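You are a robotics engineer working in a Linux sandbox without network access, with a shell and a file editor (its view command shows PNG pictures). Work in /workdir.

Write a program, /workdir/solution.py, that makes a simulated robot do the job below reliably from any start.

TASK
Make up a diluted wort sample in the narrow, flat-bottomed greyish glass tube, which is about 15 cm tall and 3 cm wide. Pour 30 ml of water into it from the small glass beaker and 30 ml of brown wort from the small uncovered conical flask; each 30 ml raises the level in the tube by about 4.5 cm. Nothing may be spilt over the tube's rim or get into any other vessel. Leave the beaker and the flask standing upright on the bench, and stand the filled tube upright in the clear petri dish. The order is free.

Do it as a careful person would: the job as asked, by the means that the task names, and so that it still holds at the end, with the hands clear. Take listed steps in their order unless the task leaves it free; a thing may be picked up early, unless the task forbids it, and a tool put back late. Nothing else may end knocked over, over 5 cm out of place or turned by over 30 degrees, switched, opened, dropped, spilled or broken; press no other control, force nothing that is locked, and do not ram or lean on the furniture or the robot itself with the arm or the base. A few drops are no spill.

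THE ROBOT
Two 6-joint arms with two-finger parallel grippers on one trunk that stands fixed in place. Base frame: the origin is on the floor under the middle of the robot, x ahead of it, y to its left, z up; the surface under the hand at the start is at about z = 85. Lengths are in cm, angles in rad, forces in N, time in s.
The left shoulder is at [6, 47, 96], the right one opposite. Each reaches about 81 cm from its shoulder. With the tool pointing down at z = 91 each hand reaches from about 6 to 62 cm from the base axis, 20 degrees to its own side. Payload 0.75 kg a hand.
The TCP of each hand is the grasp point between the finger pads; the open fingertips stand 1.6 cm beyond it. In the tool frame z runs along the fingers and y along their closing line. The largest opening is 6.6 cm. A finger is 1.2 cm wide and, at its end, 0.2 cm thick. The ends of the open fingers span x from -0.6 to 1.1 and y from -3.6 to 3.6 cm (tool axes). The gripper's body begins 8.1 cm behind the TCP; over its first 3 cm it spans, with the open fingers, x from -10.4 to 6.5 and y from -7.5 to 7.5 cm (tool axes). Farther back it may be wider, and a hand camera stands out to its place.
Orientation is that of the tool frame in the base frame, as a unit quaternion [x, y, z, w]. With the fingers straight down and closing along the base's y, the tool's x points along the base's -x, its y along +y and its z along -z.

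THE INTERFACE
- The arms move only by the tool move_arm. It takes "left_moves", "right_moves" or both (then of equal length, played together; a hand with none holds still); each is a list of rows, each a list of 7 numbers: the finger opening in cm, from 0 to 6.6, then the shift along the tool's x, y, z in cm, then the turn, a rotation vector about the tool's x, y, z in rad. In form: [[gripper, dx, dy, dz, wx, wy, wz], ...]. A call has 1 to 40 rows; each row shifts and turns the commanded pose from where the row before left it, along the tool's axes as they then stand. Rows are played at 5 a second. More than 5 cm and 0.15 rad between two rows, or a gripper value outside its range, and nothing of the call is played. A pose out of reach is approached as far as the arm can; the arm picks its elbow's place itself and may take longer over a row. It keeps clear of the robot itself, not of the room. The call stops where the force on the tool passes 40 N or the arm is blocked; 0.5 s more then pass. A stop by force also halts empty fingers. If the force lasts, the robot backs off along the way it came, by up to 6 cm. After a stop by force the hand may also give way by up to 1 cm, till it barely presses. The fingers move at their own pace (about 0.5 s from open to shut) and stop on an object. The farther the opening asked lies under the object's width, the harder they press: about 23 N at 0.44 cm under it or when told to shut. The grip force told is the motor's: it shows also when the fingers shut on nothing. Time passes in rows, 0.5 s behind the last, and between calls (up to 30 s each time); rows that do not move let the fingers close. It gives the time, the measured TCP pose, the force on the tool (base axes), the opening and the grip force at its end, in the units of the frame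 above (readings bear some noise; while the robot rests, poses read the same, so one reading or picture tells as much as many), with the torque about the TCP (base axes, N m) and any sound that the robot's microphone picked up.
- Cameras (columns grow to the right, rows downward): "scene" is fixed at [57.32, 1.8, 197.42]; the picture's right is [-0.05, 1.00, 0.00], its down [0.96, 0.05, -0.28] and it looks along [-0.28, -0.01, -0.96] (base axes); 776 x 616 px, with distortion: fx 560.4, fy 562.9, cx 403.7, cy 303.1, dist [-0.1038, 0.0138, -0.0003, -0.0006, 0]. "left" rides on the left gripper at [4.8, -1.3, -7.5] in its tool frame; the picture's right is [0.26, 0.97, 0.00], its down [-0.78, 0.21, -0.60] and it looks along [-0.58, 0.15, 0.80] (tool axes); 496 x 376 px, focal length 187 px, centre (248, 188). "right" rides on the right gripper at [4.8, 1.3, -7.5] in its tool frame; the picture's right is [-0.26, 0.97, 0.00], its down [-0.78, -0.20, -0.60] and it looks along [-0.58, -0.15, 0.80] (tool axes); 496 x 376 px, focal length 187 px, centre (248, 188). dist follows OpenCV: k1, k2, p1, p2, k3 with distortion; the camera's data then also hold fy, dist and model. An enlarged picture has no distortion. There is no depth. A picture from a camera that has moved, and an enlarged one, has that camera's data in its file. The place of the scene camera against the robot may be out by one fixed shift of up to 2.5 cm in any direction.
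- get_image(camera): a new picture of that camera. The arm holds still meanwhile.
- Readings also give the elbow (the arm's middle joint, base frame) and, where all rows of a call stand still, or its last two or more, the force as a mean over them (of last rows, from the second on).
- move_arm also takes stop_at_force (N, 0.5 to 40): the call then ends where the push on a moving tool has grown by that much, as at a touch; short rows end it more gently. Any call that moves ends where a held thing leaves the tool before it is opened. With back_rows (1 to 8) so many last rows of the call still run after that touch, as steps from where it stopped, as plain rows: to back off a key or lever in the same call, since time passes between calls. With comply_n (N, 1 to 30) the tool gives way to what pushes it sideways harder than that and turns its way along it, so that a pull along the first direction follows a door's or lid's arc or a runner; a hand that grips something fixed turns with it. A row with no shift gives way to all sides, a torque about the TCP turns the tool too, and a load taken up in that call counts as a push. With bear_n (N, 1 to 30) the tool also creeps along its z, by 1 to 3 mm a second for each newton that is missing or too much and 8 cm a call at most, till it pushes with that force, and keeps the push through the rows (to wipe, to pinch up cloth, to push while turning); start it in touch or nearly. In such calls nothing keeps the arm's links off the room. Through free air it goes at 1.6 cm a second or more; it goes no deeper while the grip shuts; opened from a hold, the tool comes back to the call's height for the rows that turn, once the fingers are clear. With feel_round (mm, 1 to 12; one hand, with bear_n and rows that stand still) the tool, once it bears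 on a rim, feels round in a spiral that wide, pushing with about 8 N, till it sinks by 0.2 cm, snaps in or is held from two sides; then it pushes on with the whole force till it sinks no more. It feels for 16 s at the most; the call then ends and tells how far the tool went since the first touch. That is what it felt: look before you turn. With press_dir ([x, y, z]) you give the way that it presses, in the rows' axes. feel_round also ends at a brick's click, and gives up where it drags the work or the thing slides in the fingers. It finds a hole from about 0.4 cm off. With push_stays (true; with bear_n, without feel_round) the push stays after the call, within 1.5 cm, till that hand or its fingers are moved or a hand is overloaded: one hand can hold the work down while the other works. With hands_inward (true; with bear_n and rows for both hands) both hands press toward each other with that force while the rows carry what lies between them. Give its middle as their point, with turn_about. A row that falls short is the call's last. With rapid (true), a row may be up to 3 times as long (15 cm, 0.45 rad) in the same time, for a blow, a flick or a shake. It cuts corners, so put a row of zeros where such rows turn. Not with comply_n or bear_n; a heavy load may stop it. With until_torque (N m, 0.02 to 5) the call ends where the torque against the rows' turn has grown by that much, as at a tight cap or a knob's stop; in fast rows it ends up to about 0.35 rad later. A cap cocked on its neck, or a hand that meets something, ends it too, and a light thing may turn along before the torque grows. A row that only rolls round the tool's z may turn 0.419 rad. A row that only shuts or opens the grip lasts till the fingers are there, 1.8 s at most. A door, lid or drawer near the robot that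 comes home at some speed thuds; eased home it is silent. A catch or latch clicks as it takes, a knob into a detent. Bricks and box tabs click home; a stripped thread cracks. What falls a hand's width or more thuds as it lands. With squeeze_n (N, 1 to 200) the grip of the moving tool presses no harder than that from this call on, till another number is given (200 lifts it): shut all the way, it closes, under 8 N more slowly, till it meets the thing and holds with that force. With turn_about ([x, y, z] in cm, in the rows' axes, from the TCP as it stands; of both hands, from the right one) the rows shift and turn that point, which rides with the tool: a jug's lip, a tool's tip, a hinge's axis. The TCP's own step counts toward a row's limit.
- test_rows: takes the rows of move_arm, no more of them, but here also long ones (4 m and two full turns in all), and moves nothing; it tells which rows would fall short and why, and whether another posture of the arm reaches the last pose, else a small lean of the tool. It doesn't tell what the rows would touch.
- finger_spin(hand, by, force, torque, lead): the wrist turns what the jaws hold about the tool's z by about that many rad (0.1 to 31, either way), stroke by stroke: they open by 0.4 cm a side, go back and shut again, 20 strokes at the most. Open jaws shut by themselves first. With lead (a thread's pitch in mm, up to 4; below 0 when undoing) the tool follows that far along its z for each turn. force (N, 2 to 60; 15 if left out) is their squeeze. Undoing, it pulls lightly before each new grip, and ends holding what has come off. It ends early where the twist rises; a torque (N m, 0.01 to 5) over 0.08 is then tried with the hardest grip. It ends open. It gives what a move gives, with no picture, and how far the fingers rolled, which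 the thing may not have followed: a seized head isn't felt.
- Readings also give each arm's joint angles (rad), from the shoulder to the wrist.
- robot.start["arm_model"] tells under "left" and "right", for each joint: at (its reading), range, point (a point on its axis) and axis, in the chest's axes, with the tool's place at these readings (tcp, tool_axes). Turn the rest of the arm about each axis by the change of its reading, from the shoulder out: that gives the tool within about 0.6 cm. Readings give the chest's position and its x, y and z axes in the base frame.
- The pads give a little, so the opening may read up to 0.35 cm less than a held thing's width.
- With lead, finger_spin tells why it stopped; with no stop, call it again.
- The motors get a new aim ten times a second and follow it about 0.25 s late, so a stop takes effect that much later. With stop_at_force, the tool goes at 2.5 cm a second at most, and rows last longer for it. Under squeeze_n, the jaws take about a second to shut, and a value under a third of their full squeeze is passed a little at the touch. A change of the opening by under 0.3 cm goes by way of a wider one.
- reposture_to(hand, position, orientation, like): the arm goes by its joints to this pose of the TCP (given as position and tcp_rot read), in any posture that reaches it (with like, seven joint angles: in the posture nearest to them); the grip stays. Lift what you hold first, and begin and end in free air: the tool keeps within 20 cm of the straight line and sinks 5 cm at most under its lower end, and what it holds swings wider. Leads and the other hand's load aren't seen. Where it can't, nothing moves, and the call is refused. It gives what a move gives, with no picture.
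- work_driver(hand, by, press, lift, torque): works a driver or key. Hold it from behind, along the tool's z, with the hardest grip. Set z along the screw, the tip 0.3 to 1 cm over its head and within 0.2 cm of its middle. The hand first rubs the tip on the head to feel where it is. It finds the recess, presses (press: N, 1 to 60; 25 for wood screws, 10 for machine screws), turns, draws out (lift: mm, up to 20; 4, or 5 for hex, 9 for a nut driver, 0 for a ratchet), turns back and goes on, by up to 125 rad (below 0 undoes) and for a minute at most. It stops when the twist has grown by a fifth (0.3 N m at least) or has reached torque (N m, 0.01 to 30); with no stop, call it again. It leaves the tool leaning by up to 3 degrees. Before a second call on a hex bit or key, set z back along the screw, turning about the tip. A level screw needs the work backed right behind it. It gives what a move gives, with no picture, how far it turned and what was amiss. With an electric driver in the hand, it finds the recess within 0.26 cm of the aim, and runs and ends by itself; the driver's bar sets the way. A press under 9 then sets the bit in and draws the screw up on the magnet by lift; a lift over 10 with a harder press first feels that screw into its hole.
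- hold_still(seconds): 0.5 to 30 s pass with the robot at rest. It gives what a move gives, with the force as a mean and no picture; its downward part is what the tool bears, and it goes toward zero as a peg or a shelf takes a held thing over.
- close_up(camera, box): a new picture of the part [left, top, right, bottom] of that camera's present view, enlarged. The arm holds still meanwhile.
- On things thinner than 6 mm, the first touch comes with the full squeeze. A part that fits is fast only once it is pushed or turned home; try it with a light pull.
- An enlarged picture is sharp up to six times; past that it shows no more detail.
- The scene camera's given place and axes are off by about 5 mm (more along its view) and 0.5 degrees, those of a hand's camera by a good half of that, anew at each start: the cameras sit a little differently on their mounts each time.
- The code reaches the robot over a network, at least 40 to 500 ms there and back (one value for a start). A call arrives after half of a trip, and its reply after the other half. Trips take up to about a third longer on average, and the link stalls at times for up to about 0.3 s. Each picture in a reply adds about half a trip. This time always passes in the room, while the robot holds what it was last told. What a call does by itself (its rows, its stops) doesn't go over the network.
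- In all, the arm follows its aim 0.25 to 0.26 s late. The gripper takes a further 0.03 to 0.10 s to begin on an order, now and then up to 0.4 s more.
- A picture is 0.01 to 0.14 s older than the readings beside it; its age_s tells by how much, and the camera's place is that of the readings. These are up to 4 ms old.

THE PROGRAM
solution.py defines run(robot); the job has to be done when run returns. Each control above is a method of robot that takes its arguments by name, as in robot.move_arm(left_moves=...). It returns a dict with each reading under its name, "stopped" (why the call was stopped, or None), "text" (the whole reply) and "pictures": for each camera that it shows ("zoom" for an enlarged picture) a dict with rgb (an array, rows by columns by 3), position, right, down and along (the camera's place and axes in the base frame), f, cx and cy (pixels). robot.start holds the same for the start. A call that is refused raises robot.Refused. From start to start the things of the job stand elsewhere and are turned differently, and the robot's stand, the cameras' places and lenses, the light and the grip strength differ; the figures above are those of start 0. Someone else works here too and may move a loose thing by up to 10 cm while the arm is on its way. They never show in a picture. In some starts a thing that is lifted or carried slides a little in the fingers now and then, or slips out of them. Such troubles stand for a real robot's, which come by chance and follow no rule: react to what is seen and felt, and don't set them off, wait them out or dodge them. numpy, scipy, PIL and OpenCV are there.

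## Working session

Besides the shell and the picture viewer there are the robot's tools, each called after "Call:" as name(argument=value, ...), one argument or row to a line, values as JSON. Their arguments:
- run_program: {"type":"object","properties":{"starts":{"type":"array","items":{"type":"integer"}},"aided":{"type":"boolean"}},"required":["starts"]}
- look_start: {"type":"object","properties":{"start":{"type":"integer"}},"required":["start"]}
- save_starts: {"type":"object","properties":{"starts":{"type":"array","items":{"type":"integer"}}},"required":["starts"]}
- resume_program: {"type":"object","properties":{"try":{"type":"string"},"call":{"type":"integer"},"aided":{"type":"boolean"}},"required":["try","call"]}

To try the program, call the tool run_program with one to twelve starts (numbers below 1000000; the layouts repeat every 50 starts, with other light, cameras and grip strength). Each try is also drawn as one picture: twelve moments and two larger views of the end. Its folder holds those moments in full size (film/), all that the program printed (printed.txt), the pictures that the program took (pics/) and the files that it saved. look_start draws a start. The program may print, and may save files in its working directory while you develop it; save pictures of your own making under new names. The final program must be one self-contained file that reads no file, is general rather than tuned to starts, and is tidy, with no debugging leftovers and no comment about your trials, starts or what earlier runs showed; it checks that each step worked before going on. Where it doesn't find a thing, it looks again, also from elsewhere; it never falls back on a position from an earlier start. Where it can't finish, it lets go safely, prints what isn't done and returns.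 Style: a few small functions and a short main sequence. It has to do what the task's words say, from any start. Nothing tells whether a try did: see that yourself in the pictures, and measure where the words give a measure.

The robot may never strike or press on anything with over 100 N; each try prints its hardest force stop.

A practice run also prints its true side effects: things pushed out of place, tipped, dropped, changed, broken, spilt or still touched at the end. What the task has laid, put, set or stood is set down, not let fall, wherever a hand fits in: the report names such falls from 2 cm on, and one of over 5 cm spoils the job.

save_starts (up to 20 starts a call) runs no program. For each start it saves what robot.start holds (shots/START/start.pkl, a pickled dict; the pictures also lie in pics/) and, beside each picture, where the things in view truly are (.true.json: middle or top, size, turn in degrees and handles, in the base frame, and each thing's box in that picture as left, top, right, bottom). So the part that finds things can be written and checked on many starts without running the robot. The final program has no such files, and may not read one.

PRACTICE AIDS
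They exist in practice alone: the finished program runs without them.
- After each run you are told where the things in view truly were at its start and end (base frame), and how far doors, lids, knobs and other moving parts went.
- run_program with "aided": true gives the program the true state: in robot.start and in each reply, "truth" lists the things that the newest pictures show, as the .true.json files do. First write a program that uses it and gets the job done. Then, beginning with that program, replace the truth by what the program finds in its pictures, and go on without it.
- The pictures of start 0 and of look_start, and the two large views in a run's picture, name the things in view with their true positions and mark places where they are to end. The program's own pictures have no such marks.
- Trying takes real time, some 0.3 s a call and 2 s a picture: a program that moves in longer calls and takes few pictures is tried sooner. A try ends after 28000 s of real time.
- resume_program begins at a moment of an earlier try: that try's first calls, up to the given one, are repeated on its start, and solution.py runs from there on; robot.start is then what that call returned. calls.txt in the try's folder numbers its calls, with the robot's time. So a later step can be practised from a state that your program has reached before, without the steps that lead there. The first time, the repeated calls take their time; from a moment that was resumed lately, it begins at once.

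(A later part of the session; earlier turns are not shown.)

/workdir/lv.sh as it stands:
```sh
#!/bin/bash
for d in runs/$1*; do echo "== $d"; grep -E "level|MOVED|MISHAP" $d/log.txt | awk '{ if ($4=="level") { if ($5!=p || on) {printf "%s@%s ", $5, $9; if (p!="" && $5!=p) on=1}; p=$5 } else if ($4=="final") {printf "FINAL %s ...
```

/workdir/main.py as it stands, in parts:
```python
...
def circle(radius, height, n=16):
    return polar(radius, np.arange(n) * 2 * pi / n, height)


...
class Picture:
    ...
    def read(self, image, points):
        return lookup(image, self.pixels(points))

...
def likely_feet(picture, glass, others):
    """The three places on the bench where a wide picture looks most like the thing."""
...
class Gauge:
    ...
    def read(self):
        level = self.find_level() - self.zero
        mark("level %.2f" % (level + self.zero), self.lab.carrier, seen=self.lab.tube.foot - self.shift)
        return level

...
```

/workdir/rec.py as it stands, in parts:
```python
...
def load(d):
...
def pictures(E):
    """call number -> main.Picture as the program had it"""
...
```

Call:
run_program(
  starts=[4034,4033,4002,4006,4011,4016,4020,4027,4036,4003],
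  aided=true,
)

```text
start 4034: the program ran to its end; ended at 642 s after 325 calls; force stops 0; side effects: none; picture: runs/043_start4034/film.png
truly, at the start (base frame, cm): small beaker middle [38.2, 4.2, 89.8], turned 69.0 degrees; comparison tube middle [39.9, 14.1, 92.5], turned 148.0 degrees; culture bench top [60.0, -25.0, 85.0], turned -180.0 degrees; small wort flask middle [53.9, 43.3, 92.1], turned -170.0 degrees; petri dish middle [69.6, 9.3, 85.7], turned 18.0 degrees; hot plate dial middle [49.4, -58.5, 93.1], turned to 0.0 degrees (shut 0.0, open 270.0); thin glass rod middle [61.9, -50.8, 109.2], turned 180.0 degrees; indicator flask middle [61.4, -51.0, 104.5], turned 180.0 degrees; hot plate middle [61.7, -52.5, 90.0], turned 180.0 degrees; bath power button middle [60.4, 21.7, 95.2], slid to -0.0 (shut 0.0, open 0.2); bath temperature dial middle [59.7, 27.4, 94.9], turned to 0.0 degrees (shut 0.0, open 300.0)
truly, at the end (base frame, cm): small beaker middle [38.6, 4.3, 89.8], turned 62.0 degrees; comparison tube middle [69.5, 8.5, 92.9], turned 164.0 degrees; culture bench top [60.0, -25.0, 85.0], turned -180.0 degrees; small wort flask middle [54.0, 43.5, 92.1], turned -170.0 degrees; petri dish middle [69.6, 9.3, 85.7], turned 18.0 degrees
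truly, parts that move: hot plate dial turns from 0 (shut) to 270 (open) degrees: 0 at the start, 0 to 0 on the way, 0 at the end; bath power button slides from 0 (shut) to 2 (open) mm: -0 at the start, -0 to -0 on the way, -0 at the end; bath temperature dial turns from 0 (shut) to 300 (open) degrees: 0 at the start, 0 to 0 on the way, 0 at the end; third bench drawer slides from 0 (shut) to 360 (open) mm: 0 at the start, 0 to 0 on the way, 0 at the end; second bench drawer slides from 0 (shut) to 360 (open) mm: 30 at the start, 30 to 30 on the way, 30 at the end
Done: the tube stands in the dish, filled to 9.4 cm.

start 4033: the program ran to its end; ended at 634 s after 328 calls; force stops 0; side effects: none; picture: runs/043_start4033/film.png
truly, at the start (base frame, cm): small beaker middle [36.8, -6.6, 89.8], turned -97.0 degrees; comparison tube middle [38.5, 16.9, 92.5], turned 50.0 degrees; culture bench top [55.0, -30.0, 85.0], turned -180.0 degrees; small wort flask middle [48.7, 20.6, 92.1], turned -106.0 degrees; petri dish middle [55.7, -2.3, 85.7], turned -176.0 degrees; paper cover middle [47.2, 53.0, 101.0], turned -177.0 degrees; paper cover middle [35.5, 69.6, 101.3], turned -177.0 degrees; paper cover middle [39.3, 42.3, 89.3], turned 180.0 degrees; paper cover middle [47.1, 64.5, 100.9], turned -155.0 degrees; thin glass rod middle [56.9, -55.8, 109.2], turned 180.0 degrees; large wort flask middle [47.2, 53.0, 93.8], turned -177.0 degrees; indicator flask middle [56.4, -56.0, 104.5], turned 180.0 degrees; hot plate dial middle [44.4, -63.5, 93.1], turned to 0.0 degrees (shut 0.0, open 270.0); large wort flask middle [35.5, 69.6, 93.8], turned -177.0 degrees; large water flask middle [47.1, 64.5, 93.8], turned -155.0 degrees; bath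 lid middle [64.8, 39.5, 104.4], turned -126.0 degrees
truly, at the end (base frame, cm): small beaker middle [37.2, -7.1, 89.8], turned -93.0 degrees; comparison tube middle [55.9, -2.6, 92.9], turned 63.0 degrees; culture bench top [55.0, -30.0, 85.0], turned -180.0 degrees; small wort flask middle [49.3, 20.6, 92.1], turned -107.0 degrees; petri dish middle [55.7, -2.3, 85.7], turned -176.0 degrees; paper cover middle [39.3, 42.3, 89.3], turned 180.0 degrees
truly, parts that move: hot plate dial turns from 0 (shut) to 270 (open) degrees: 0 at the start, 0 to 0 on the way, 0 at the end; bath temperature dial turns from 0 (shut) to 300 (open) degrees: 0 at the start, 0 to 0 on the way, 0 at the end; bath power button slides from 0 (shut) to 2 (open) mm: -0 at the start, -0 to -0 on the way, -0 at the end; second bench drawer slides from 0 (shut) to 360 (open) mm: 30 at the start, 30 to 30 on the way, 30 at the end
Done: the tube stands in the dish, filled to 9.4 cm.

start 4002: the program ran to its end; ended at 766 s after 267 calls; force stops 0; side effects: none; picture: runs/043_start4002/film.png
truly, at the start (base frame, cm): small beaker middle [37.9, 3.0, 89.8], turned 160.0 degrees; comparison tube middle [40.7, 20.2, 92.5], turned -129.0 degrees; culture bench top [55.0, -30.0, 85.0], turned -180.0 degrees; small wort flask middle [48.6, 40.3, 92.1], turned -89.0 degrees; petri dish middle [53.9, 3.2, 85.7], turned -132.0 degrees; thin glass rod middle [56.9, -55.8, 109.2], turned 180.0 degrees; indicator flask middle [56.4, -56.0, 104.5], turned 180.0 degrees; hot plate dial middle [44.4, -63.5, 93.1], turned to 0.0 degrees (shut 0.0, open 270.0); hot plate middle [56.7, -57.5, 90.0], turned 180.0 degrees; bath power button middle [55.4, 16.7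, 95.2], slid to -0.0 (shut 0.0, open 0.2); bath temperature dial middle [54.7, 22.4, 94.9], turned to 0.0 degrees (shut 0.0, open 300.0); bath lid middle [64.8, 21.9, 104.4], turned -132.0 degrees; bath ring middle [64.8, 21.9, 103.2], turned -180.0 degrees; paper cover middle [39.3, 42.3, 89.3], turned 180.0 degrees
truly, at the end (base frame, cm): small beaker middle [37.9, 3.0, 89.8], turned 160.0 degrees; comparison tube middle [37.2, 16.3, 92.5], turned -131.0 degrees; culture bench top [55.0, -30.0, 85.0], turned -180.0 degrees; small wort flask middle [48.6, 40.3, 92.1], turned -89.0 degrees; petri dish middle [53.9, 3.2, 85.7], turned -132.0 degrees; paper cover middle [39.3, 42.3, 89.3], turned 180.0 degrees
truly, parts that move: hot plate dial turns from 0 (shut) to 270 (open) degrees: 0 at the start, 0 to 0 on the way, 0 at the end; bath power button slides from 0 (shut) to 2 (open) mm: -0 at the start, -0 to -0 on the way, -0 at the end; bath temperature dial turns from 0 (shut) to 300 (open) degrees: 0 at the start, 0 to 0 on the way, 0 at the end; second bench drawer slides from 0 (shut) to 360 (open) mm: 30 at the start, 30 to 30 on the way, 30 at the end
Mishap: not seen standing on the bench: beaker
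Mishap: the grip on the flask missed
Mishap: the grip on the flask missed
Mishap: the grip on the flask missed
Mishap: the grip on the flask missed
Mishap: the grip on the flask missed
Mishap: the grip on the flask missed
Mishap: the grip on the flask missed
Not done: pouring the wort, pouring the water, standing the tube in the dish

start 4006: the program ran to its end; ended at 673 s after 350 calls; force stops 0; side effects: none; picture: runs/043_start4006/film.png
truly, at the start (base frame, cm): small beaker middle [35.1, -6.0, 89.8], turned -151.0 degrees; comparison tube middle [51.0, 2.7, 92.5], turned -19.0 degrees; culture bench top [55.0, -40.0, 85.0], turned -180.0 degrees; small wort flask middle [44.1, 13.5, 92.1], turned -92.0 degrees; petri dish middle [65.6, -15.3, 85.7], turned 163.0 degrees; paper cover middle [35.5, 59.6, 101.3], turned -177.0 degrees; paper cover middle [47.2, 43.0, 101.0], turned -177.0 degrees; paper cover middle [47.1, 54.5, 100.9], turned -155.0 degrees; large wort flask middle [35.5, 59.6, 93.8], turned -177.0 degrees; paper cover middle [47.4, 67.5, 100.9], turned -157.0 degrees; large wort flask middle [47.2, 43.0, 93.8], turned -177.0 degrees; large water flask middle [47.1, 54.5, 93.8], turned -155.0 degrees; paper cover middle [39.3, 32.3, 89.3], turned 180.0 degrees; large water flask middle [47.4, 67.5, 93.8], turned -157.0 degrees; bath lid middle [64.8, 47.1, 104.4], turned -160.0 degrees; bath ring middle [64.8, 47.1, 103.2], turned -180.0 degrees
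truly, at the end (base frame, cm): small beaker middle [35.1, -5.9, 89.8], turned -150.0 degrees; comparison tube middle [65.7, -15.1, 92.9], turned -36.0 degrees; culture bench top [55.0, -40.0, 85.0], turned -180.0 degrees; small wort flask middle [44.0, 13.8, 92.1], turned -93.0 degrees; petri dish middle [65.6, -15.3, 85.7], turned 163.0 degrees; paper cover middle [39.3, 32.3, 89.3], turned 180.0 degrees; paper cover middle [47.2, 43.0, 101.0], turned -177.0 degrees; paper cover middle [35.5, 59.6, 101.3], turned -177.0 degrees
truly, parts that move: bath temperature dial turns from 0 (shut) to 300 (open) degrees: 0 at the start, 0 to 0 on the way, 0 at the end; bath power button slides from 0 (shut) to 2 (open) mm: -0 at the start, -0 to -0 on the way, -0 at the end; second bench drawer slides from 0 (shut) to 360 (open) mm: 30 at the start, 30 to 30 on the way, 30 at the end
Done: the tube stands in the dish, filled to 9.6 cm.

start 4011: the program ran to its end; ended at 719 s after 379 calls; force stops 0; side effects: none; picture: runs/043_start4011/film.png
truly, at the start (base frame, cm): small beaker middle [40.2, -4.2, 89.8], turned -92.0 degrees; comparison tube middle [44.1, 11.6, 92.5], turned 87.0 degrees; culture bench top [60.0, -30.0, 85.0], turned -180.0 degrees; small wort flask middle [44.7, 29.4, 92.1], turned -145.0 degrees; petri dish middle [70.3, -13.6, 85.7], turned 128.0 degrees; paper cover middle [52.2, 53.0, 101.0], turned -177.0 degrees; paper cover middle [40.5, 69.6, 101.3], turned -177.0 degrees; paper cover middle [44.3, 42.3, 89.3], turned 180.0 degrees; paper cover middle [52.1, 64.5, 100.9], turned -155.0 degrees; thin glass rod middle [61.9, -55.8, 109.2], turned 180.0 degrees; large wort flask middle [52.2, 53.0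, 93.8], turned -177.0 degrees; hot plate dial middle [49.4, -63.5, 93.1], turned to 0.0 degrees (shut 0.0, open 270.0); large wort flask middle [40.5, 69.6, 93.8], turned -177.0 degrees; indicator flask middle [61.4, -56.0, 104.5], turned 180.0 degrees; large water flask middle [52.1, 64.5, 93.8], turned -155.0 degrees; paper cover middle [52.4, 77.5, 100.9], turned -157.0 degrees
truly, at the end (base frame, cm): small beaker middle [47.6, -23.8, 89.8], turned -140.0 degrees; comparison tube middle [70.5, -13.9, 92.9], turned 36.0 degrees; culture bench top [60.0, -30.0, 85.0], turned -180.0 degrees; small wort flask middle [44.7, 29.5, 92.1], turned -141.0 degrees; petri dish middle [70.3, -13.6, 85.7], turned 128.0 degrees; paper cover middle [44.3, 42.3, 89.3], turned 180.0 degrees
truly, parts that move: hot plate dial turns from 0 (shut) to 270 (open) degrees: 0 at the start, 0 to 0 on the way, 0 at the end; bath temperature dial turns from 0 (shut) to 300 (open) degrees: 0 at the start, 0 to 0 on the way, 0 at the end; bath power button slides from 0 (shut) to 2 (open) mm: -0 at the start, -0 to -0 on the way, -0 at the end; third bench drawer slides from 0 (shut) to 360 (open) mm: 0 at the start, 0 to 0 on the way, 0 at the end; second bench drawer slides from 0 (shut) to 360 (open) mm: 30 at the start, 30 to 30 on the way, 30 at the end
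Done: the tube stands in the dish, filled to 10.3 cm.

start 4016: the program ran to its end; ended at 682 s after 351 calls; force stops 0; side effects: none; picture: runs/043_start4016/film.png
truly, at the start (base frame, cm): small beaker middle [36.0, 29.8, 89.8], turned 118.0 degrees; comparison tube middle [38.4, 57.1, 92.5], turned -105.0 degrees; culture bench top [50.0, 5.0, 85.0], turned -180.0 degrees; small wort flask middle [32.5, 66.4, 92.1], turned -133.0 degrees; petri dish middle [62.9, 37.4, 85.7], turned 65.0 degrees; hot plate dial middle [39.4, -28.5, 93.1], turned to 0.0 degrees (shut 0.0, open 270.0); thin glass rod middle [51.9, -20.8, 109.2], turned 180.0 degrees; indicator flask middle [51.4, -21.0, 104.5], turned 180.0 degrees; methods file cover middle [56.7, -66.0, 94.8], turned to -0.0 degrees (shut 0.0, open 180.0); count sheet middle [57.5, -65.5, 94.9], its own corners [[41.1, -57.7, 94.9], [44.7, -78.4, 94.9], [73.9, -73.3, 94.9], [70.3, -52.6, 94.8]], 100% lying open; methods file middle [56.7, -66.0, 93.1], turned 178.0 degrees; bath power button middle [50.4, 51.7, 95.2], slid to -0.0 (shut 0.0, open 0.2); cell counts file cover middle [57.1, -66.0, 91.5], turned to -0.0 degrees (shut 0.0, open 180.0); hot plate middle [51.7, -22.5, 90.0], turned 180.0 degrees; cell counts file middle [57.1, -66.0, 89.8], turned -178.0 degrees; brew log file cover middle [57.5, -66.0, 88.2], turned to -0.0 degrees (shut 0.0, open 180.0)
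truly, at the end (base frame, cm): small beaker middle [36.0, 29.4, 89.8], turned 109.0 degrees; comparison tube middle [63.0, 36.7, 92.9], turned -122.0 degrees; culture bench top [50.0, 5.0, 85.0], turned -180.0 degrees; small wort flask middle [32.8, 65.7, 92.1], turned -140.0 degrees; petri dish middle [62.9, 37.4, 85.7], turned 65.0 degrees; hot plate dial middle [39.4, -28.5, 93.1], turned to 0.0 degrees (shut 0.0, open 270.0); thin glass rod middle [51.9, -20.8, 109.2], turned 180.0 degrees; indicator flask middle [51.4, -21.0, 104.5], turned 180.0 degrees
truly, parts that move: hot plate dial turns from 0 (shut) to 270 (open) degrees: 0 at the start, 0 to 0 on the way, 0 at the end; methods file cover turns from 0 (shut) to 180 (open) degrees: -0 at the start, -0 to -0 on the way, -0 at the end; bath power button slides from 0 (shut) to 2 (open) mm: -0 at the start, -0 to -0 on the way, -0 at the end; cell counts file cover turns from 0 (shut) to 180 (open) degrees: -0 at the start, -0 to -0 on the way, -0 at the end; brew log file cover turns from 0 (shut) to 180 (open) degrees: -0 at the start, -0 to -0 on the way, -0 at the end; bath temperature dial turns from 0 (shut) to 300 (open) degrees: 0 at the start, 0 to 0 on the way, 0 at the end; second bench drawer slides from 0 (shut) to 360 (open) mm: 30 at the start, 30 to 30 on the way, 30 at the end
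Done: the tube stands in the dish, filled to 9.2 cm.

start 4020: the program ran to its end; ended at 579 s after 323 calls; force stops 0; side effects: none; picture: runs/043_start4020/film.png
truly, at the start (base frame, cm): small beaker middle [36.8, -2.6, 89.8], turned 175.0 degrees; comparison tube middle [36.4, 13.9, 92.5], turned 51.0 degrees; culture bench top [55.0, -30.0, 85.0], turned -180.0 degrees; small wort flask middle [41.3, 27.7, 92.1], turned 124.0 degrees; petri dish middle [61.3, -7.2, 85.7], turned -99.0 degrees; paper cover middle [47.2, 53.0, 101.0], turned -177.0 degrees; paper cover middle [35.5, 69.6, 101.3], turned -177.0 degrees; paper cover middle [39.3, 42.3, 89.3], turned 180.0 degrees; paper cover middle [47.1, 64.5, 100.9], turned -155.0 degrees; thin glass rod middle [56.9, -55.8, 109.2], turned 180.0 degrees; large wort flask middle [47.2, 53.0, 93.8], turned -177.0 degrees; indicator flask middle [56.4, -56.0, 104.5], turned 180.0 degrees; hot plate dial middle [44.4, -63.5, 93.1], turned to 0.0 degrees (shut 0.0, open 270.0); large wort flask middle [35.5, 69.6, 93.8], turned -177.0 degrees; large water flask middle [47.1, 64.5, 93.8], turned -155.0 degrees; bath lid middle [64.8, 39.5, 104.4], turned -126.0 degrees
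truly, at the end (base frame, cm): small beaker middle [36.6, -2.4, 89.8], turned 162.0 degrees; comparison tube middle [61.4, -6.8, 92.9], turned 25.0 degrees; culture bench top [55.0, -30.0, 85.0], turned -180.0 degrees; small wort flask middle [41.2, 27.3, 92.1], turned 123.0 degrees; petri dish middle [61.3, -7.2, 85.7], turned -99.0 degrees; paper cover middle [39.3, 42.3, 89.3], turned 180.0 degrees
truly, parts that move: hot plate dial turns from 0 (shut) to 270 (open) degrees: 0 at the start, 0 to 0 on the way, 0 at the end; bath temperature dial turns from 0 (shut) to 300 (open) degrees: 0 at the start, 0 to 0 on the way, 0 at the end; bath power button slides from 0 (shut) to 2 (open) mm: -0 at the start, -0 to -0 on the way, -0 at the end; second bench drawer slides from 0 (shut) to 360 (open) mm: 30 at the start, 30 to 30 on the way, 30 at the end
Done: the tube stands in the dish, filled to 9.1 cm.

start 4027: the program ran to its end; ended at 691 s after 355 calls; force stops 0; side effects: none; picture: runs/043_start4027/film.png
truly, at the start (base frame, cm): small beaker middle [47.3, -0.8, 89.8], turned 105.0 degrees; comparison tube middle [45.8, 12.5, 92.5], turned 68.0 degrees; culture bench top [60.0, -35.0, 85.0], turned -180.0 degrees; small wort flask middle [41.8, 22.3, 92.1], turned 180.0 degrees; petri dish middle [60.6, -14.4, 85.7], turned 122.0 degrees; paper cover middle [40.5, 64.6, 101.3], turned -177.0 degrees; paper cover middle [52.2, 48.0, 101.0], turned -177.0 degrees; paper cover middle [52.1, 59.5, 100.9], turned -155.0 degrees; paper cover middle [44.3, 37.3, 89.3], turned 180.0 degrees; large wort flask middle [40.5, 64.6, 93.8], turned -177.0 degrees; large wort flask middle [52.2, 48.0, 93.8], turned -177.0 degrees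; thin glass rod middle [61.9, -60.8, 109.2], turned 180.0 degrees; large water flask middle [52.1, 59.5, 93.8], turned -155.0 degrees; hot plate dial middle [49.4, -68.5, 93.1], turned to 0.0 degrees (shut 0.0, open 270.0); paper cover middle [52.4, 72.5, 100.9], turned -157.0 degrees; indicator flask middle [61.4, -61.0, 104.5], turned 180.0 degrees
truly, at the end (base frame, cm): small beaker middle [46.1, -29.9, 89.8], turned 54.0 degrees; comparison tube middle [60.8, -14.3, 92.9], turned -53.0 degrees; culture bench top [60.0, -35.0, 85.0], turned -180.0 degrees; small wort flask middle [42.0, 22.3, 92.1], turned 180.0 degrees; petri dish middle [60.6, -14.4, 85.7], turned 122.0 degrees; paper cover middle [44.3, 37.3, 89.3], turned 180.0 degrees
truly, parts that move: hot plate dial turns from 0 (shut) to 270 (open) degrees: 0 at the start, 0 to 0 on the way, 0 at the end; bath temperature dial turns from 0 (shut) to 300 (open) degrees: 0 at the start, 0 to 0 on the way, 0 at the end; third bench drawer slides from 0 (shut) to 360 (open) mm: 0 at the start, 0 to 0 on the way, 0 at the end; second bench drawer slides from 0 (shut) to 360 (open) mm: 30 at the start, 30 to 30 on the way, 30 at the end; bath power button slides from 0 (shut) to 2 (open) mm: -0 at the start, -0 to -0 on the way, -0 at the end
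Done: the tube stands in the dish, filled to 9.4 cm.

start 4036: the program ran to its end; ended at 813 s after 392 calls; force stops 0; side effects: none; picture: runs/043_start4036/film.png
truly, at the start (base frame, cm): small beaker middle [51.1, -7.7, 89.8], turned -20.0 degrees; comparison tube middle [44.5, 9.3, 92.5], turned -19.0 degrees; culture bench top [55.0, -30.0, 85.0], turned -180.0 degrees; small wort flask middle [39.3, 22.4, 92.1], turned -83.0 degrees; petri dish middle [64.2, 4.3, 85.7], turned -51.0 degrees; paper cover middle [47.2, 53.0, 101.0], turned -177.0 degrees; paper cover middle [35.5, 69.6, 101.3], turned -177.0 degrees; paper cover middle [39.3, 42.3, 89.3], turned 180.0 degrees; paper cover middle [47.1, 64.5, 100.9], turned -155.0 degrees; thin glass rod middle [56.9, -55.8, 109.2], turned 180.0 degrees; large wort flask middle [47.2, 53.0, 93.8], turned -177.0 degrees; indicator flask middle [56.4, -56.0, 104.5], turned 180.0 degrees; hot plate dial middle [44.4, -63.5, 93.1], turned to 0.0 degrees (shut 0.0, open 270.0); large wort flask middle [35.5, 69.6, 93.8], turned -177.0 degrees; large water flask middle [47.1, 64.5, 93.8], turned -155.0 degrees; bath lid middle [64.8, 39.5, 104.4], turned -126.0 degrees
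truly, at the end (base frame, cm): small beaker middle [41.8, -22.9, 89.8], turned 22.0 degrees; comparison tube middle [63.9, 3.9, 92.9], turned -54.0 degrees; culture bench top [55.0, -30.0, 85.0], turned -180.0 degrees; small wort flask middle [39.1, 22.5, 92.1], turned -83.0 degrees; petri dish middle [64.2, 4.3, 85.7], turned -51.0 degrees; paper cover middle [39.3, 42.3, 89.3], turned 180.0 degrees
truly, parts that move: hot plate dial turns from 0 (shut) to 270 (open) degrees: 0 at the start, 0 to 0 on the way, 0 at the end; bath temperature dial turns from 0 (shut) to 300 (open) degrees: 0 at the start, 0 to 0 on the way, 0 at the end; bath power button slides from 0 (shut) to 2 (open) mm: -0 at the start, -0 to -0 on the way, -0 at the end; second bench drawer slides from 0 (shut) to 360 (open) mm: 30 at the start, 30 to 30 on the way, 30 at the end
Mishap: the beaker slid in the fingers
Done: the tube stands in the dish, filled to 9.3 cm.

start 4003: the program ran to its end; ended at 734 s after 409 calls; force stops 0; side effects: none; picture: runs/043_start4003/film.png
truly, at the start (base frame, cm): small beaker middle [40.0, -10.7, 89.8], turned 31.0 degrees; comparison tube middle [33.6, 17.5, 92.5], turned 168.0 degrees; culture bench top [55.0, -30.0, 85.0], turned -180.0 degrees; small wort flask middle [45.4, 21.8, 92.1], turned -98.0 degrees; petri dish middle [54.9, 4.9, 85.7], turned 89.0 degrees; paper cover middle [47.2, 53.0, 101.0], turned -177.0 degrees; paper cover middle [35.5, 69.6, 101.3], turned -177.0 degrees; paper cover middle [39.3, 42.3, 89.3], turned 180.0 degrees; paper cover middle [47.1, 64.5, 100.9], turned -155.0 degrees; thin glass rod middle [56.9, -55.8, 109.2], turned 180.0 degrees; large wort flask middle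 [47.2, 53.0, 93.8], turned -177.0 degrees; indicator flask middle [56.4, -56.0, 104.5], turned 180.0 degrees; hot plate dial middle [44.4, -63.5, 93.1], turned to 0.0 degrees (shut 0.0, open 270.0); large wort flask middle [35.5, 69.6, 93.8], turned -177.0 degrees; large water flask middle [47.1, 64.5, 93.8], turned -155.0 degrees; bath lid middle [64.8, 39.5, 104.4], turned -126.0 degrees
truly, at the end (base frame, cm): small beaker middle [41.5, -10.4, 89.8], turned 43.0 degrees; comparison tube middle [55.1, 5.1, 92.9], turned 168.0 degrees; culture bench top [55.0, -30.0, 85.0], turned -180.0 degrees; small wort flask middle [45.7, 21.8, 92.1], turned -101.0 degrees; petri dish middle [54.9, 4.9, 85.7], turned 89.0 degrees; paper cover middle [39.3, 42.3, 89.3], turned 180.0 degrees
truly, parts that move: hot plate dial turns from 0 (shut) to 270 (open) degrees: 0 at the start, 0 to 0 on the way, 0 at the end; bath temperature dial turns from 0 (shut) to 300 (open) degrees: 0 at the start, 0 to 0 on the way, 0 at the end; bath power button slides from 0 (shut) to 2 (open) mm: -0 at the start, -0 to -0 on the way, -0 at the end; second bench drawer slides from 0 (shut) to 360 (open) mm: 30 at the start, 30 to 30 on the way, 30 at the end
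Mishap: the beaker slid in the fingers
Mishap: the beaker slid in the fingers
Done: the tube stands in the dish, filled to 9.8 cm.
```

```bash
cd /workdir && grep -v -e tips -e 'MARK ~' -e plan -e watch -e station runs/043_start4002/log.txt | sed 's/array//g; s/  */ /g' | cut -c1-170 | head -60; for s in 4036 4003; do grep -E "gripped beaker|lifted beaker|MISHAP|down.*beaker" runs/043_start$s/log.txt | cut -c1-130; done; bash lv.sh 043_start4011
```

```text
#44 t=163 calib [-0.36 -0.13 -1.08] [ 0.08 -0.27 0.54 -1.3 0.61 -0.28 3.23 -1.37 0.69 -0.51 -0.07 0.12 1.28 -1.12 1.17] 0.098
#46 t=163 fit flask [38.03 3.27 85. ] 0.53
#47 t=163 fit dish [54.28 3.08 85. ] 0.67
#48 t=163 fit tube [41.27 20.09 85. ] 0.6
#66 t=225 MISHAP not seen standing on the bench: beaker
#68 t=225 fit flask [38.02 3.27 85. ] 0.53
#69 t=225 fit beaker [48.8 36.95 85. ] 0.41
#70 t=225 fit dish [54.29 3.04 85. ] 0.69
#71 t=225 fit tube [41.28 20.09 85. ] 0.6
#71 t=225 survey [('flask', ([-10.58, -37.03])), ('beaker', ([10.9 , 33.95])), ('dish', ([ 0.39, -0.16])), ('tube', ([ 0.58, -0.11]))]
#116 t=403 calib [ 0.28 -0.11 -0. ] [ 0.1 0.24 0.06 -1.42 0.28 0.04 3.26 -1.61 0.95 -0.36 -0.16 -0.09 1.3 -1.22 -1.05] 0.095
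#118 t=403 fit flask [37.63 3.43 85. ] 0.49
#119 t=403 fit beaker [48.82 36.9 85. ] 0.42
#120 t=403 fit dish [54.02 3.05 85. ] 0.69
#121 t=403 fit tube [41.1 20.38 85. ] 0.53
#121 t=403 survey [('flask', ([-10.97, -36.87])), ('beaker', ([10.92, 33.9 ])), ('dish', ([ 0.12, -0.15])), ('tube', ([0.4 , 0.18]))]
#125 t=448 MARK hover tube w=6.60 tilt 0.1 true 0 true-believed [-0.41 -0.21 -5.05] lag [0.01 0.03 0.05]
#127 t=448 fit tube [41.11 20.39 85. ] 0.51
#129 t=452 MARK before grip tube w=6.60 tilt 0.1 true 0 true-believed [-0.35 -0.09 -0. ] lag [-0.04 -0.09 0. ]
#131 t=456 MARK gripped tube w=2.86 tilt 0.4 true 1 true-believed [-0.29 -0.12 0.15] lag [-0.02 0.02 -0.05]
#132 t=460 MARK lifted tube w=2.86 tilt 0.5 true 1 true-believed [-0.41 -0.21 0.07] lag [-0.07 0.42 -0.14]
#135 t=461 swung [0.07 0.23] [-0.07 1.85] 0
#135 t=461 MARK lean tube w=2.86 tilt 0.5 true 1 true-believed [-0.45 -0.24 0.12] lag [-0. 0.32 -0.29]
#136 t=466 MARK held tube w=2.86 tilt 0.1 true 1 true-believed [-0.38 -0.12 0.08] lag [-0.09 0.03 -0.08]
#144 t=478 MARK down -1.1 tube w=2.86 tilt 1.3 true 1 true-believed [-0.4 0.01 0.1 ] lag [ 0.15 -0.29 1. ]
#148 t=484 MARK released tube w=6.55 tilt 1.0 true 0 true-believed [-0.39 -0.05 0.18] lag [ 0.08 -0.03 -0.26]
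#153 t=493 fit flask [37.59 3.42 85. ] 0.48
#154 t=493 fit beaker [48.86 36.95 85. ] 0.4
#155 t=493 fit dish [54. 3.07 85. ] 0.69
#156 t=493 fit tube [37.49 16.47 85. ] 0.54
#156 t=493 survey [('flask', ([-11.01, -36.88])), ('beaker', ([10.96, 33.95])), ('dish', ([ 0.1 , -0.13])), ('tube', ([0.29, 0.17]))]
#158 t=510 MARK hover flask w=6.60 tilt 0.5 true 0 true-believed [10.88 37.01 -4.95] lag [ 0.12 -0.09 -0.05]
#160 t=510 fit flask [37.63 3.44 85. ] 0.48
#161 t=514 MARK before grip flask w=6.60 tilt 0.3 true 0 true-believed [10.93 36.95 0.01] lag [ 0.07 -0.06 -0.01]
#163 t=517 MARK gripped flask w=0.00 tilt 0.1 true 0 true-believed [10.99 36.99 0.21] lag [ 0.02 -0.11 -0.21]
#163 t=517 MISHAP the grip on the flask missed
#168 t=529 fit flask [37.63 3.44 85. ] 0.48
#169 t=529 fit beaker [48.86 36.9 85. ] 0.41
#170 t=529 fit dish [54.02 3.08 85. ] 0.68
#171 t=529 fit tube [37.5 16.51 85. ] 0.53
#171 t=529 survey [('flask', ([-10.97, -36.86])), ('beaker', ([10.96, 33.9 ])), ('dish', ([ 0.12, -0.12])), ('tube', ([0.3 , 0.21]))]
#173 t=548 MARK hover flask w=6.60 tilt 0.4 true 0 true-believed [10.88 36.94 -5. ] lag [ 0.07 -0.04 0. ]
#175 t=548 fit flask [37.6 3.43 85. ] 0.47
#177 t=553 MARK before grip flask w=6.60 tilt 0.3 true 0 true-believed [10.9 36.92 0.02] lag [ 0.04 -0.06 -0.02]
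#179 t=556 MARK gripped flask w=0.00 tilt 0.6 true 0 true-believed [10.99 37.03 0.26] lag [ 0.03 -0.15 -0.26]
#179 t=556 MISHAP the grip on the flask missed
#184 t=568 fit flask [37.59 3.42 85. ] 0.48
#185 t=568 fit beaker [48.87 36.95 85. ] 0.41
#186 t=568 fit dish [54.01 3.08 85. ] 0.69
#187 t=568 fit tube [37.49 16.48 85. ] 0.52
#187 t=568 survey [('flask', ([-11.01, -36.88])), ('beaker', ([10.97, 33.95])), ('dish', ([ 0.11, -0.12])), ('tube', ([0.29, 0.18]))]
#189 t=587 MARK hover flask w=6.60 tilt 0.6 true 0 true-believed [10.91 37.01 -4.98] lag [ 0.1 -0.07 -0.02]
#191 t=587 fit flask [37.6 3.47 85. ] 0.47
#192 t=591 MARK before grip flask w=6.60 tilt 0.1 true 0 true-believed [10.98 36.9 -0.03] lag [ 0.02 -0.02 0.03]
#194 t=594 MARK gripped flask w=0.00 tilt 0.5 true 0 true-believed [10.95 37.16 0.26] lag [ 0.07 -0.23 -0.26]
#194 t=594 MISHAP the grip on the flask missed
#199 t=607 fit flask [37.61 3.4 85. ] 0.49
#200 t=607 fit beaker [48.76 36.95 85. ] 0.41
#201 t=607 fit dish [53.99 3.1 85. ] 0.7
#202 t=607 fit tube [37.51 16.49 85. ] 0.53
#56 t=183 MARK gripped beaker w=0.39 tilt 0.2 true 1 true-believed [-0.22 -0.37  0.31] lag [-0.02  0.03 -0.17]
#58 t=186 MARK lifted beaker w=0.39 tilt 1.2 true 0 true-believed [-0.1  -0.36  0.27] lag [-0.08  0.07 -1.07]
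#68 t=203 MARK down -0.5 beaker w=0.39 tilt 0.3 true 1 true-believed [-0.24 -0.38  0.44] lag [ 0.1  -0.04  0.21]
#223 t=495 MARK gripped beaker w=0.34 tilt 0.4 true 2 true-believed [-0.11 -0.36  0.23] lag [ 0.04 -0.09 -0.08]
#225 t=499 MARK lifted beaker w=0.31 tilt 0.7 true 1 true-believed [ 0.22 -0.33  0.23] lag [ 0.11 -0.11 -0.13]
#226 t=499 MISHAP the beaker slid in the fingers
#236 t=516 MARK down -0.5 beaker w=0.34 tilt 0.4 true 2 true-believed [-0.08 -0.39  0.21] lag [0.1  0.   0.45]
#260 t=562 MARK gripped beaker w=0.31 tilt 0.3 true 2 true-believed [-0.09 -0.37  0.4 ] lag [-0.08  0.01 -0.25]
#262 t=566 MARK lifted beaker w=0.31 tilt 0.4 true 2 true-believed [ 0.24 -0.45  0.45] lag [ 0.09  0.02 -0.29]
#332 t=704 MARK down -0.5 beaker w=0.34 tilt 0.5 true 1 true-believed [ 0.18  0.14 -0.04] lag [ 0.14 -0.12  0.71]
#204 t=409 MARK gripped beaker w=0.49 tilt 0.5 true 1 true-believed [0.66 0.46 0.4 ] lag [-0.14 -0.17 -0.38]
#206 t=412 MARK lifted beaker w=0.49 tilt 1.4 true 0 true-believed [0.68 0.52 0.43] lag [ 0.16 -0.2  -0.83]
#207 t=412 MISHAP the beaker slid in the fingers
#222 t=430 MARK down -1.7 beaker w=0.54 tilt 1.2 true 1 true-believed [0.63 0.44 0.49] lag [0.44 0.05 1.33]
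#241 t=467 MARK gripped beaker w=0.48 tilt 0.5 true 0 true-believed [0.76 0.47 0.46] lag [-0.03 -0.15 -0.44]
#243 t=469 MARK lifted beaker w=0.48 tilt 1.1 true 0 true-believed [0.7  0.52 0.42] lag [ 0.05 -0.17 -0.94]
#244 t=469 MISHAP the beaker slid in the fingers
#258 t=486 MARK down -1.7 beaker w=0.51 tilt 1.3 true 1 true-believed [0.67 0.46 0.56] lag [0.31 0.15 1.26]
#282 t=529 MARK gripped beaker w=0.49 tilt 0.3 true 1 true-believed [ 0.58  0.64 -0.13] lag [0.05 0.08 0.16]
#284 t=532 MARK lifted beaker w=0.48 tilt 0.8 true 1 true-believed [ 0.65  0.59 -0.17] lag [ 0.07 -0.03 -0.82]
#358 t=657 MARK down -1.1 beaker w=0.46 tilt 1.0 true 1 true-believed [0.41 0.87 0.25] lag [0.16 0.08 0.96]
== runs/043_start4011
0.30@70.7 0.80@83.8 1.30@84.6 2.10@84.5 2.65@85.3 3.30@85.4 3.75@85.6 4.15@86.0 4.40@70.6 4.45@70.6 FINAL 4.45
4.35@86.2 8.60@86.9 8.55@71.6 5.60@71.4 5.60@71.4 FINAL 5.60
5.45@55.9 5.40@55.9 8.50@55.8 7.10@55.8 7.15@55.8 FINAL 7.15
9.25@55.9 9.35@55.8 FINAL 9.35
10.10@56.2 FINAL 10.10
```

View /workdir/runs/043_start4002/pics/000_scene.png

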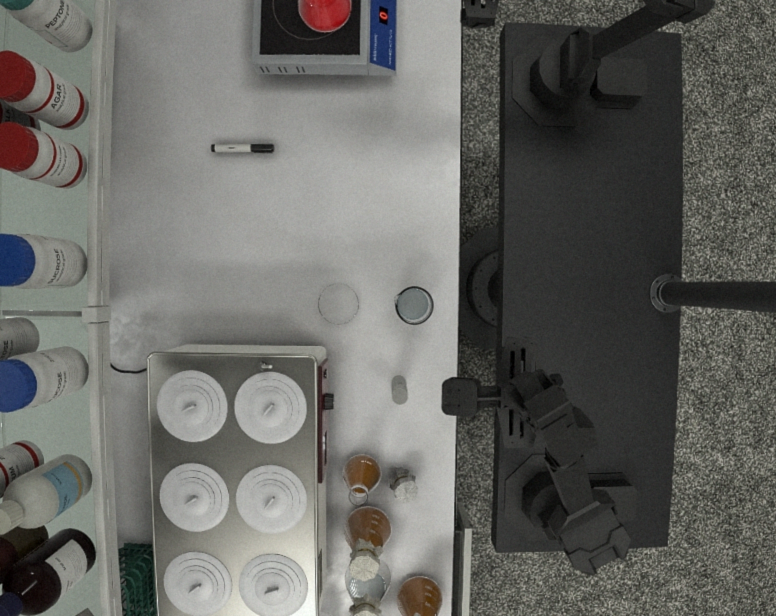

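```bash
cd /workdir && ls shots | wc -l; ls shots | tr '\n' ' '; ls *.py | tr '\n' ' '; cat > k15.py <<'E'
"""collect the first survey pictures of all runs"""
import rec,glob,pickle,numpy as np,main as M
out=[];seen=set()
for d in sorted(glob.glob('runs/0[1-9]*'),reverse=True):
    s=d.split('start')[-1]
    if s in seen: continue
    try: E=rec.load(d); P=rec.pictures(E)
    except Exception: continue
    for e in E:
        if e['call']=='get_image' and e['kw']['camera']=='scene' and e['n']>1 and e['n'] in P and abs(e['read']['left_position'][0]-14)<3 and abs(e['read']['right_position'][0]-14)<3 and len(e['truth'])==4:
            p=P[e['n']](); out.append((s,dict(p.data),p.eye,p.axes,e['truth'])); seen.add(s); break
pickle.dump(out,open('wides.pkl','wb')); print(len(out))
E
python3 k15.py
```

```text
40
0 1 10 11 12 13 14 15 16 17 18 19 2 20 21 22 23 24 25 26 27 28 29 3 30 31 32 33 34 35 36 37 38 39 4 5 6 7 8 9 aim.py b1.py c1.py c2.py c3.py c4.py cam.py camerr.py cl.py cl2.py cr.py d1.py d2.py dev_solution.py e1.py ed.py exp1.py f1.py f2.py fr.py fr2.py g1.py g10.py g11.py g12.py g13.py g14.py g15.py g16.py g17.py g2.py g3.py g4.py g5.py g6.py g7.py g8.py g9.py h1.py h2.py h3.py h4.py h5.py h6.py h7.py h8.py h9.py harness.py j1.py j2.py k1.py k10.py k11.py k12.py k13.py k14.py k2.py k3.py k4.py k5.py k6.py k7.py k8.py k9.py lib.py main.py main_v1.py main_v10.py main_v11.py main_v12.py main_v13.py main_v14.py main_v15.py main_v2.py main_v3.py main_v4.py main_v5.py main_v6.py main_v7.py main_v8.py main_v9.py mk.py mont.py moved_solution.py mv.py off.py off2.py ov.py per.py q1.py rec.py s1.py s2.py s3.py sd.py show.py show2.py skew_solution.py sl.py slide_solution.py solution.py sp.py strip.py sw.py t1.py t2.py t3.py t4.py t5.py t6.py t7.py t8.py tab.py 82
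```

```bash
cd /workdir && cat > k16.py <<'E'
import rec,glob,pickle,numpy as np,main as M,cv2,json,sys
from types import SimpleNamespace as N
def lab():
    s=pickle.load(open('shots/0/start.pkl','rb')); return M.Lab(N(start=s))
def data():
    for s,d,eye,axes,t in pickle.load(open('wides.pkl','rb')):
        p=M.Picture(d,np.eye(4)); p.eye,p.axes=eye,axes
        yield s,p,{k:np.r_[v['centre'][:2],85] for k,v in t.items()}
if __name__=='__main__':
  L=lab()
  for s,p,t in data():
    row=[]
    for g in L.things:
        others=L.things[:min(L.things.index(g),2)]
        for o in others: o.foot=t[o.name]
        c=list(M.likely_feet(p,g,others))
        row.append(''.join('T' if np.linalg.norm(f-t[g.name])<2 else 'f' for f in c))
    red,green,blue=np.moveaxis(p.tint,-1,0); warm=red-blue
    w=lambda n,r,h: np.percentile(p.read(warm,t[n]+M.circle(r,h,24)),[10,50,90])
    if any(not r.startswith('T') for r in row) or s=='4002' or len(sys.argv)>1: print(s,row,w('flask',2.8,3),w('beaker',2.8,3))
E
time python3 k16.py all
```

```text
4036 ['Tf', 'T', 'Tff', 'Tff'] [0.09 0.29 0.79] [-0.08 -0.03 -0.01]
4034 ['Tff', 'T', 'Tff', 'Tff'] [0.14 0.49 0.95] [-0.07 -0.06 -0.01]
4033 ['Tff', 'fff', 'Tff', 'Tff'] [0.02 0.29 1.01] [-0.06 -0.01  0.01]
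4027 ['Tff', 'Tf', 'Tff', 'Tff'] [0.1  0.41 0.71] [-0.06 -0.05 -0.01]
4020 ['Tff', 'fff', 'fff', 'Tff'] [0.04 0.23 1.1 ] [-0.06 -0.01  0.  ]
4016 ['Tf', 'T', 'Tff', 'Tff'] [0.03 0.39 0.85] [-0.07 -0.05  0.  ]
4011 ['Tff', 'Tff', 'Tff', 'Tff'] [0.27 0.35 0.56] [-0.06 -0.02 -0.01]
4006 ['Tff', 'Tf', 'fff', 'Tff'] [0.03 0.2  1.2 ] [-0.06 -0.01  0.  ]
4003 ['Tff', 'Tff', 'Tff', 'Tff'] [0.03 0.27 1.  ] [-0.08 -0.02 -0.01]
4002 ['Tff', 'T', 'Tff', 'Tff'] [0.16 0.6  0.74] [-0.07 -0.06 -0.05]
3233 ['Tff', 'Tff', 'Tff', 'Tff'] [0.21 0.75 1.02] [-0.09 -0.06 -0.01]
2475 ['Tff', 'T', 'Tff', 'Tff'] [0.14 0.48 1.  ] [-0.06 -0.02 -0.01]
2055 ['Tff', 'TTf', 'Tff', 'Tff'] [0.05 0.29 0.87] [-0.07 -0.02 -0.01]
1314 ['Tf', 'Tf', 'Tff', 'Tff'] [0.21 0.81 1.02] [-0.06 -0.03 -0.01]
2167 ['Tf', 'T', 'Tff', 'Tff'] [0.32 0.6  1.13] [-0.1  -0.08 -0.04]
2115 ['Tff', 'Tf', 'Tff', 'Tff'] [0.2  0.37 0.94] [-0.09 -0.06 -0.02]
3335 ['Tff', 'Tf', 'Tff', 'Tff'] [0.35 0.57 1.09] [-0.08 -0.07 -0.06]
3131 ['Tff', 'T', 'Tff', 'Tff'] [0.01 0.03 0.41] [-0.07 -0.05 -0.03]
3029 ['Tff', 'Tff', 'Tff', 'Tff'] [0.01 0.22 1.01] [-0.07 -0.04  0.  ]
2002 ['Tff', 'Tf', 'Tff', 'Tff'] [0.28 0.5  1.01] [-0.07 -0.05 -0.03]
3489 ['Tff', 'Tf', 'Tff', 'Tff'] [0.06 0.22 0.52] [-0.06 -0.03  0.  ]
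3438 ['Tff', 'Tf', 'Tff', 'Tff'] [0.14 0.37 1.23] [-0.06 -0.02 -0.  ]
3387 ['Tff', 'Tf', 'Tff', 'Tff'] [0.06 0.32 0.58] [-0.06 -0.01  0.  ]
3284 ['fff', 'f', 'fff', 'fff'] [0.01 0.31 1.07] [-0.06 -0.02  0.  ]
3182 ['Tff', 'TfT', 'Tff', 'Tff'] [0.05 0.32 0.84] [-0.06 -0.03 -0.  ]
3080 ['T', 'T', 'Tff', 'Tff'] [0.21 0.57 1.08] [-0.07 -0.03 -0.  ]
2423 ['Tff', 'Tf', 'Tff', 'Tff'] [0.2  0.46 1.07] [-0.07 -0.06 -0.  ]
2372 ['Tff', 'Tff', 'Tff', 'Tff'] [0.11 0.3  1.  ] [-0.06 -0.04  0.  ]
2321 ['Tff', 'Tf', 'Tff', 'Tff'] [0.02 0.29 0.74] [-0.05 -0.02 -0.  ]
2270 ['Tff', 'Tff', 'Tff', 'Tff'] [0.14 0.45 0.86] [-0.05 -0.04 -0.  ]
2218 ['Tf', 'Tf', 'Tff', 'Tff'] [0.03 0.3  0.52] [-0.07 -0.02  0.  ]
1426 ['Tf', 'Tff', 'Tff', 'Tff'] [0.15 0.28 0.81] [-0.08 -0.06 -0.  ]
1374 ['Tff', 'Tff', 'Tff', 'Tff'] [0.11 0.39 0.66] [-0.09 -0.07 -0.01]
1159 ['Tff', 'Tf', 'Tff', 'Tff'] [0.11 0.32 0.56] [-0.06 -0.03 -0.01]
1106 ['Tf', 'Tf', 'Tff', 'Tff'] [0.24 0.49 0.95] [-0.09 -0.08 -0.07]
1478 ['Tf', 'Tf', 'Tff', 'Tff'] [0.09 0.31 0.42] [-0.06 -0.02 -0.  ]
1262 ['Tf', 'fff', 'fff', 'Tff'] [0.   0.12 1.11] [-0.06 -0.01  0.01]
1210 ['Tff', 'fTf', 'fff', 'Tff'] [0.02 0.3  1.37] [-0.05 -0.01  0.  ]
1054 ['Tff', 'Tff', 'Tff', 'Tff'] [0.17 0.49 1.19] [-0.09 -0.07 -0.04]
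1000 ['Tff', 'Tff', 'Tff', 'Tff'] [0.18 0.38 1.33] [-0.05 -0.04 -0.  ]
866 ['ff', 'f', 'fff', 'fff'] [0.04 0.41 0.98] [-0.06 -0.01  0.01]
857 ['Tff', 'Tff', 'Tff', 'Tff'] [0.01 0.25 0.65] [-0.06 -0.01  0.  ]
851 ['ff', 'f', 'fff', 'fff'] [0.   0.07 0.66] [-0.05 -0.    0.  ]
808 ['Tff', 'Tf', 'Tff', 'Tff'] [0.17 0.34 0.7 ] [-0.09 -0.07 -0.01]
686 ['Tf', 'T', 'Tff', 'Tff'] [0.13 0.31 0.47] [-0.08 -0.05 -0.01]
111 ['Tff', 'Tff', 'Tff', 'Tff'] [0.21 0.49 1.16] [-0.08 -0.07 -0.  ]
819 ['Tff', 'Tff', 'Tff', 'Tff'] [0.28 0.51 0.9 ] [-0.07 -0.04 -0.  ]
813 ['Tff', 'Tf', 'Tff', 'Tff'] [0.28 0.44 1.05] [-0.08 -0.07 -0.01]
803 ['Tff', 'Tff', 'Tff', 'Tff'] [0.11 0.6  1.04] [-0.07 -0.03 -0.  ]
477 ['Tff', 'Tff', 'Tff', 'Tff'] [0.3  0.47 1.05] [-0.07 -0.04 -0.01]
789 ['Tff', 'Tf', 'Tff', 'Tff'] [0.2  0.39 0.79] [-0.07 -0.04 -0.01]
738 ['Tf', 'Tf', 'Tff', 'Tff'] [0.05 0.38 1.26] [-0.05 -0.01  0.  ]
633 ['fff', 'ff', 'fff', 'Tff'] [0.01 0.12 0.94] [-0.05 -0.    0.01]
581 ['Tff', 'Tff', 'Tff', 'Tff'] [0.09 0.25 0.64] [-0.06 -0.03  0.  ]
529 ['Tff', 'Tff', 'Tff', 'Tff'] [0.08 0.36 1.32] [-0.07 -0.05 -0.02]
372 ['Tff', 'Tf', 'Tff', 'Tff'] [0.17 0.39 0.65] [-0.08 -0.07 -0.01]
425 ['Tff', 'Tf', 'Tff', 'Tff'] [0.11 0.34 1.2 ] [-0.06 -0.04  0.  ]
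37 ['Tff', 'Tff', 'Tff', 'Tff'] [0.17 0.5  1.12] [-0.08 -0.06 -0.05]
320 ['Tff', 'Tff', 'Tff', 'Tff'] [0.05 0.33 0.89] [-0.06 -0.04  0.01]
268 ['Tff', 'Tf', 'Tff', 'Tff'] [0.03 0.27 1.13] [-0.06 -0.05 -0.  ]
215 ['Tff', 'Tff', 'Tff', 'Tff'] [0.08 0.29 1.06] [-0.08 -0.05 -0.01]
162 ['Tf', 'TT', 'Tff', 'Tff'] [-0.08  0.13  0.42] [-0.06 -0.02 -0.01]
5 ['Tff', 'Tf', 'Tff', 'Tff'] [0.05 0.32 1.26] [-0.06 -0.02 -0.01]
34 ['Tff', 'T', 'Tff', 'Tff'] [0.02 0.55 1.03] [-0.06 -0.03  0.  ]
23 ['Tff', 'Tff', 'Tff', 'Tff'] [0.12 0.44 0.8 ] [-0.06 -0.03  0.  ]
21 ['Tff', 'Tff', 'Tff', 'Tff'] [0.03 0.24 0.99] [-0.04 -0.02  0.  ]
2 ['Tf', 'T', 'Tff', 'Tff'] [0.21 0.41 1.1 ] [-0.08 -0.04 -0.  ]
59 ['Tff', 'T', 'Tff', 'Tff'] [0.3  0.52 0.81] [-0.07 -0.05 -0.01]
56 ['Tff', 'T', 'Tff', 'Tff'] [0.26 0.64 1.04] [-0.08 -0.06 -0.01]
10 ['Tff', 'Tf', 'Tff', 'Tff'] [0.03 0.41 0.8 ] [-0.08 -0.05 -0.  ]
28 ['Tf', 'T', 'Tff', 'Tff'] [0.34 0.47 0.96] [-0.08 -0.05 -0.01]
17 ['Tff', 'Tf', 'Tff', 'Tff'] [0.31 0.6  1.24] [-0.09 -0.07 -0.04]
14 ['Tff', 'T', 'Tff', 'Tff'] [0.28 0.83 1.26] [-0.07 -0.03 -0.  ]
13 ['Tf', 'Tf', 'Tff', 'Tff'] [0.27 0.44 0.95] [-0.09 -0.08 -0.  ]
32 ['Tff', 'T', 'Tff', 'Tff'] [0.34 0.59 1.25] [-0.07 -0.06 -0.01]
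30 ['Tff', 'Tf', 'Tff', 'Tff'] [0.32 0.63 1.25] [-0.07 -0.07 -0.06]
1 ['Tf', 'Tf', 'Tff', 'Tff'] [0.15 0.32 0.53] [-0.09 -0.06 -0.02]
8 ['Tff', 'Tff', 'Tff', 'Tff'] [0.08 0.37 0.99] [-0.07 -0.05  0.  ]
4 ['Tff', 'Tff', 'Tff', 'Tff'] [0.2  0.44 0.99] [-0.07 -0.05 -0.01]
24 ['Tf', 'Tf', 'Tff', 'Tff'] [0.14 0.28 0.85] [-0.08 -0.06 -0.01]
7 ['fff', 'Tff', 'fff', 'fff'] [0.01 0.17 0.57] [-0.05  0.    0.01]
0 ['Tff', 'T', 'Tff', 'Tff'] [0.01 0.33 1.  ] [-0.06 -0.03  0.  ]
real	5m15.307s
user	4m37.469s
sys	0m37.852s
```

Call:
save_starts(
  starts=[5000,5001,5002,5003,5004,5005,5006,5007,5008,5009,5010,5011,5012,5013,5014,5015,5016,5017,5018,5019],
)

```text
shots/5000: start.pkl, pics/000_scene.true.json, pics/000_right.true.json, pics/000_left.true.json
shots/5001: start.pkl, pics/000_scene.true.json, pics/000_right.true.json, pics/000_left.true.json
shots/5002: start.pkl, pics/000_scene.true.json, pics/000_right.true.json, pics/000_left.true.json
shots/5003: start.pkl, pics/000_scene.true.json, pics/000_right.true.json, pics/000_left.true.json
shots/5004: start.pkl, pics/000_scene.true.json, pics/000_right.true.json, pics/000_left.true.json
shots/5005: start.pkl, pics/000_scene.true.json, pics/000_right.true.json, pics/000_left.true.json
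shots/5006: start.pkl, pics/000_scene.true.json, pics/000_right.true.json, pics/000_left.true.json
shots/5007: start.pkl, pics/000_scene.true.json, pics/000_right.true.json, pics/000_left.true.json
shots/5008: start.pkl, pics/000_scene.true.json, pics/000_right.true.json, pics/000_left.true.json
shots/5009: start.pkl, pics/000_scene.true.json, pics/000_right.true.json, pics/000_left.true.json
shots/5010: start.pkl, pics/000_scene.true.json, pics/000_right.true.json, pics/000_left.true.json
shots/5011: start.pkl, pics/000_scene.true.json, pics/000_right.true.json, pics/000_left.true.json
shots/5012: start.pkl, pics/000_scene.true.json, pics/000_right.true.json, pics/000_left.true.json
shots/5013: start.pkl, pics/000_scene.true.json, pics/000_right.true.json, pics/000_left.true.json
shots/5014: start.pkl, pics/000_scene.true.json, pics/000_right.true.json, pics/000_left.true.json
shots/5015: start.pkl, pics/000_scene.true.json, pics/000_right.true.json, pics/000_left.true.json
shots/5016: start.pkl, pics/000_scene.true.json, pics/000_right.true.json, pics/000_left.true.json
shots/5017: start.pkl, pics/000_scene.true.json, pics/000_right.true.json, pics/000_left.true.json
shots/5018: start.pkl, pics/000_scene.true.json, pics/000_right.true.json, pics/000_left.true.json
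shots/5019: start.pkl, pics/000_scene.true.json, pics/000_right.true.json, pics/000_left.true.json
```

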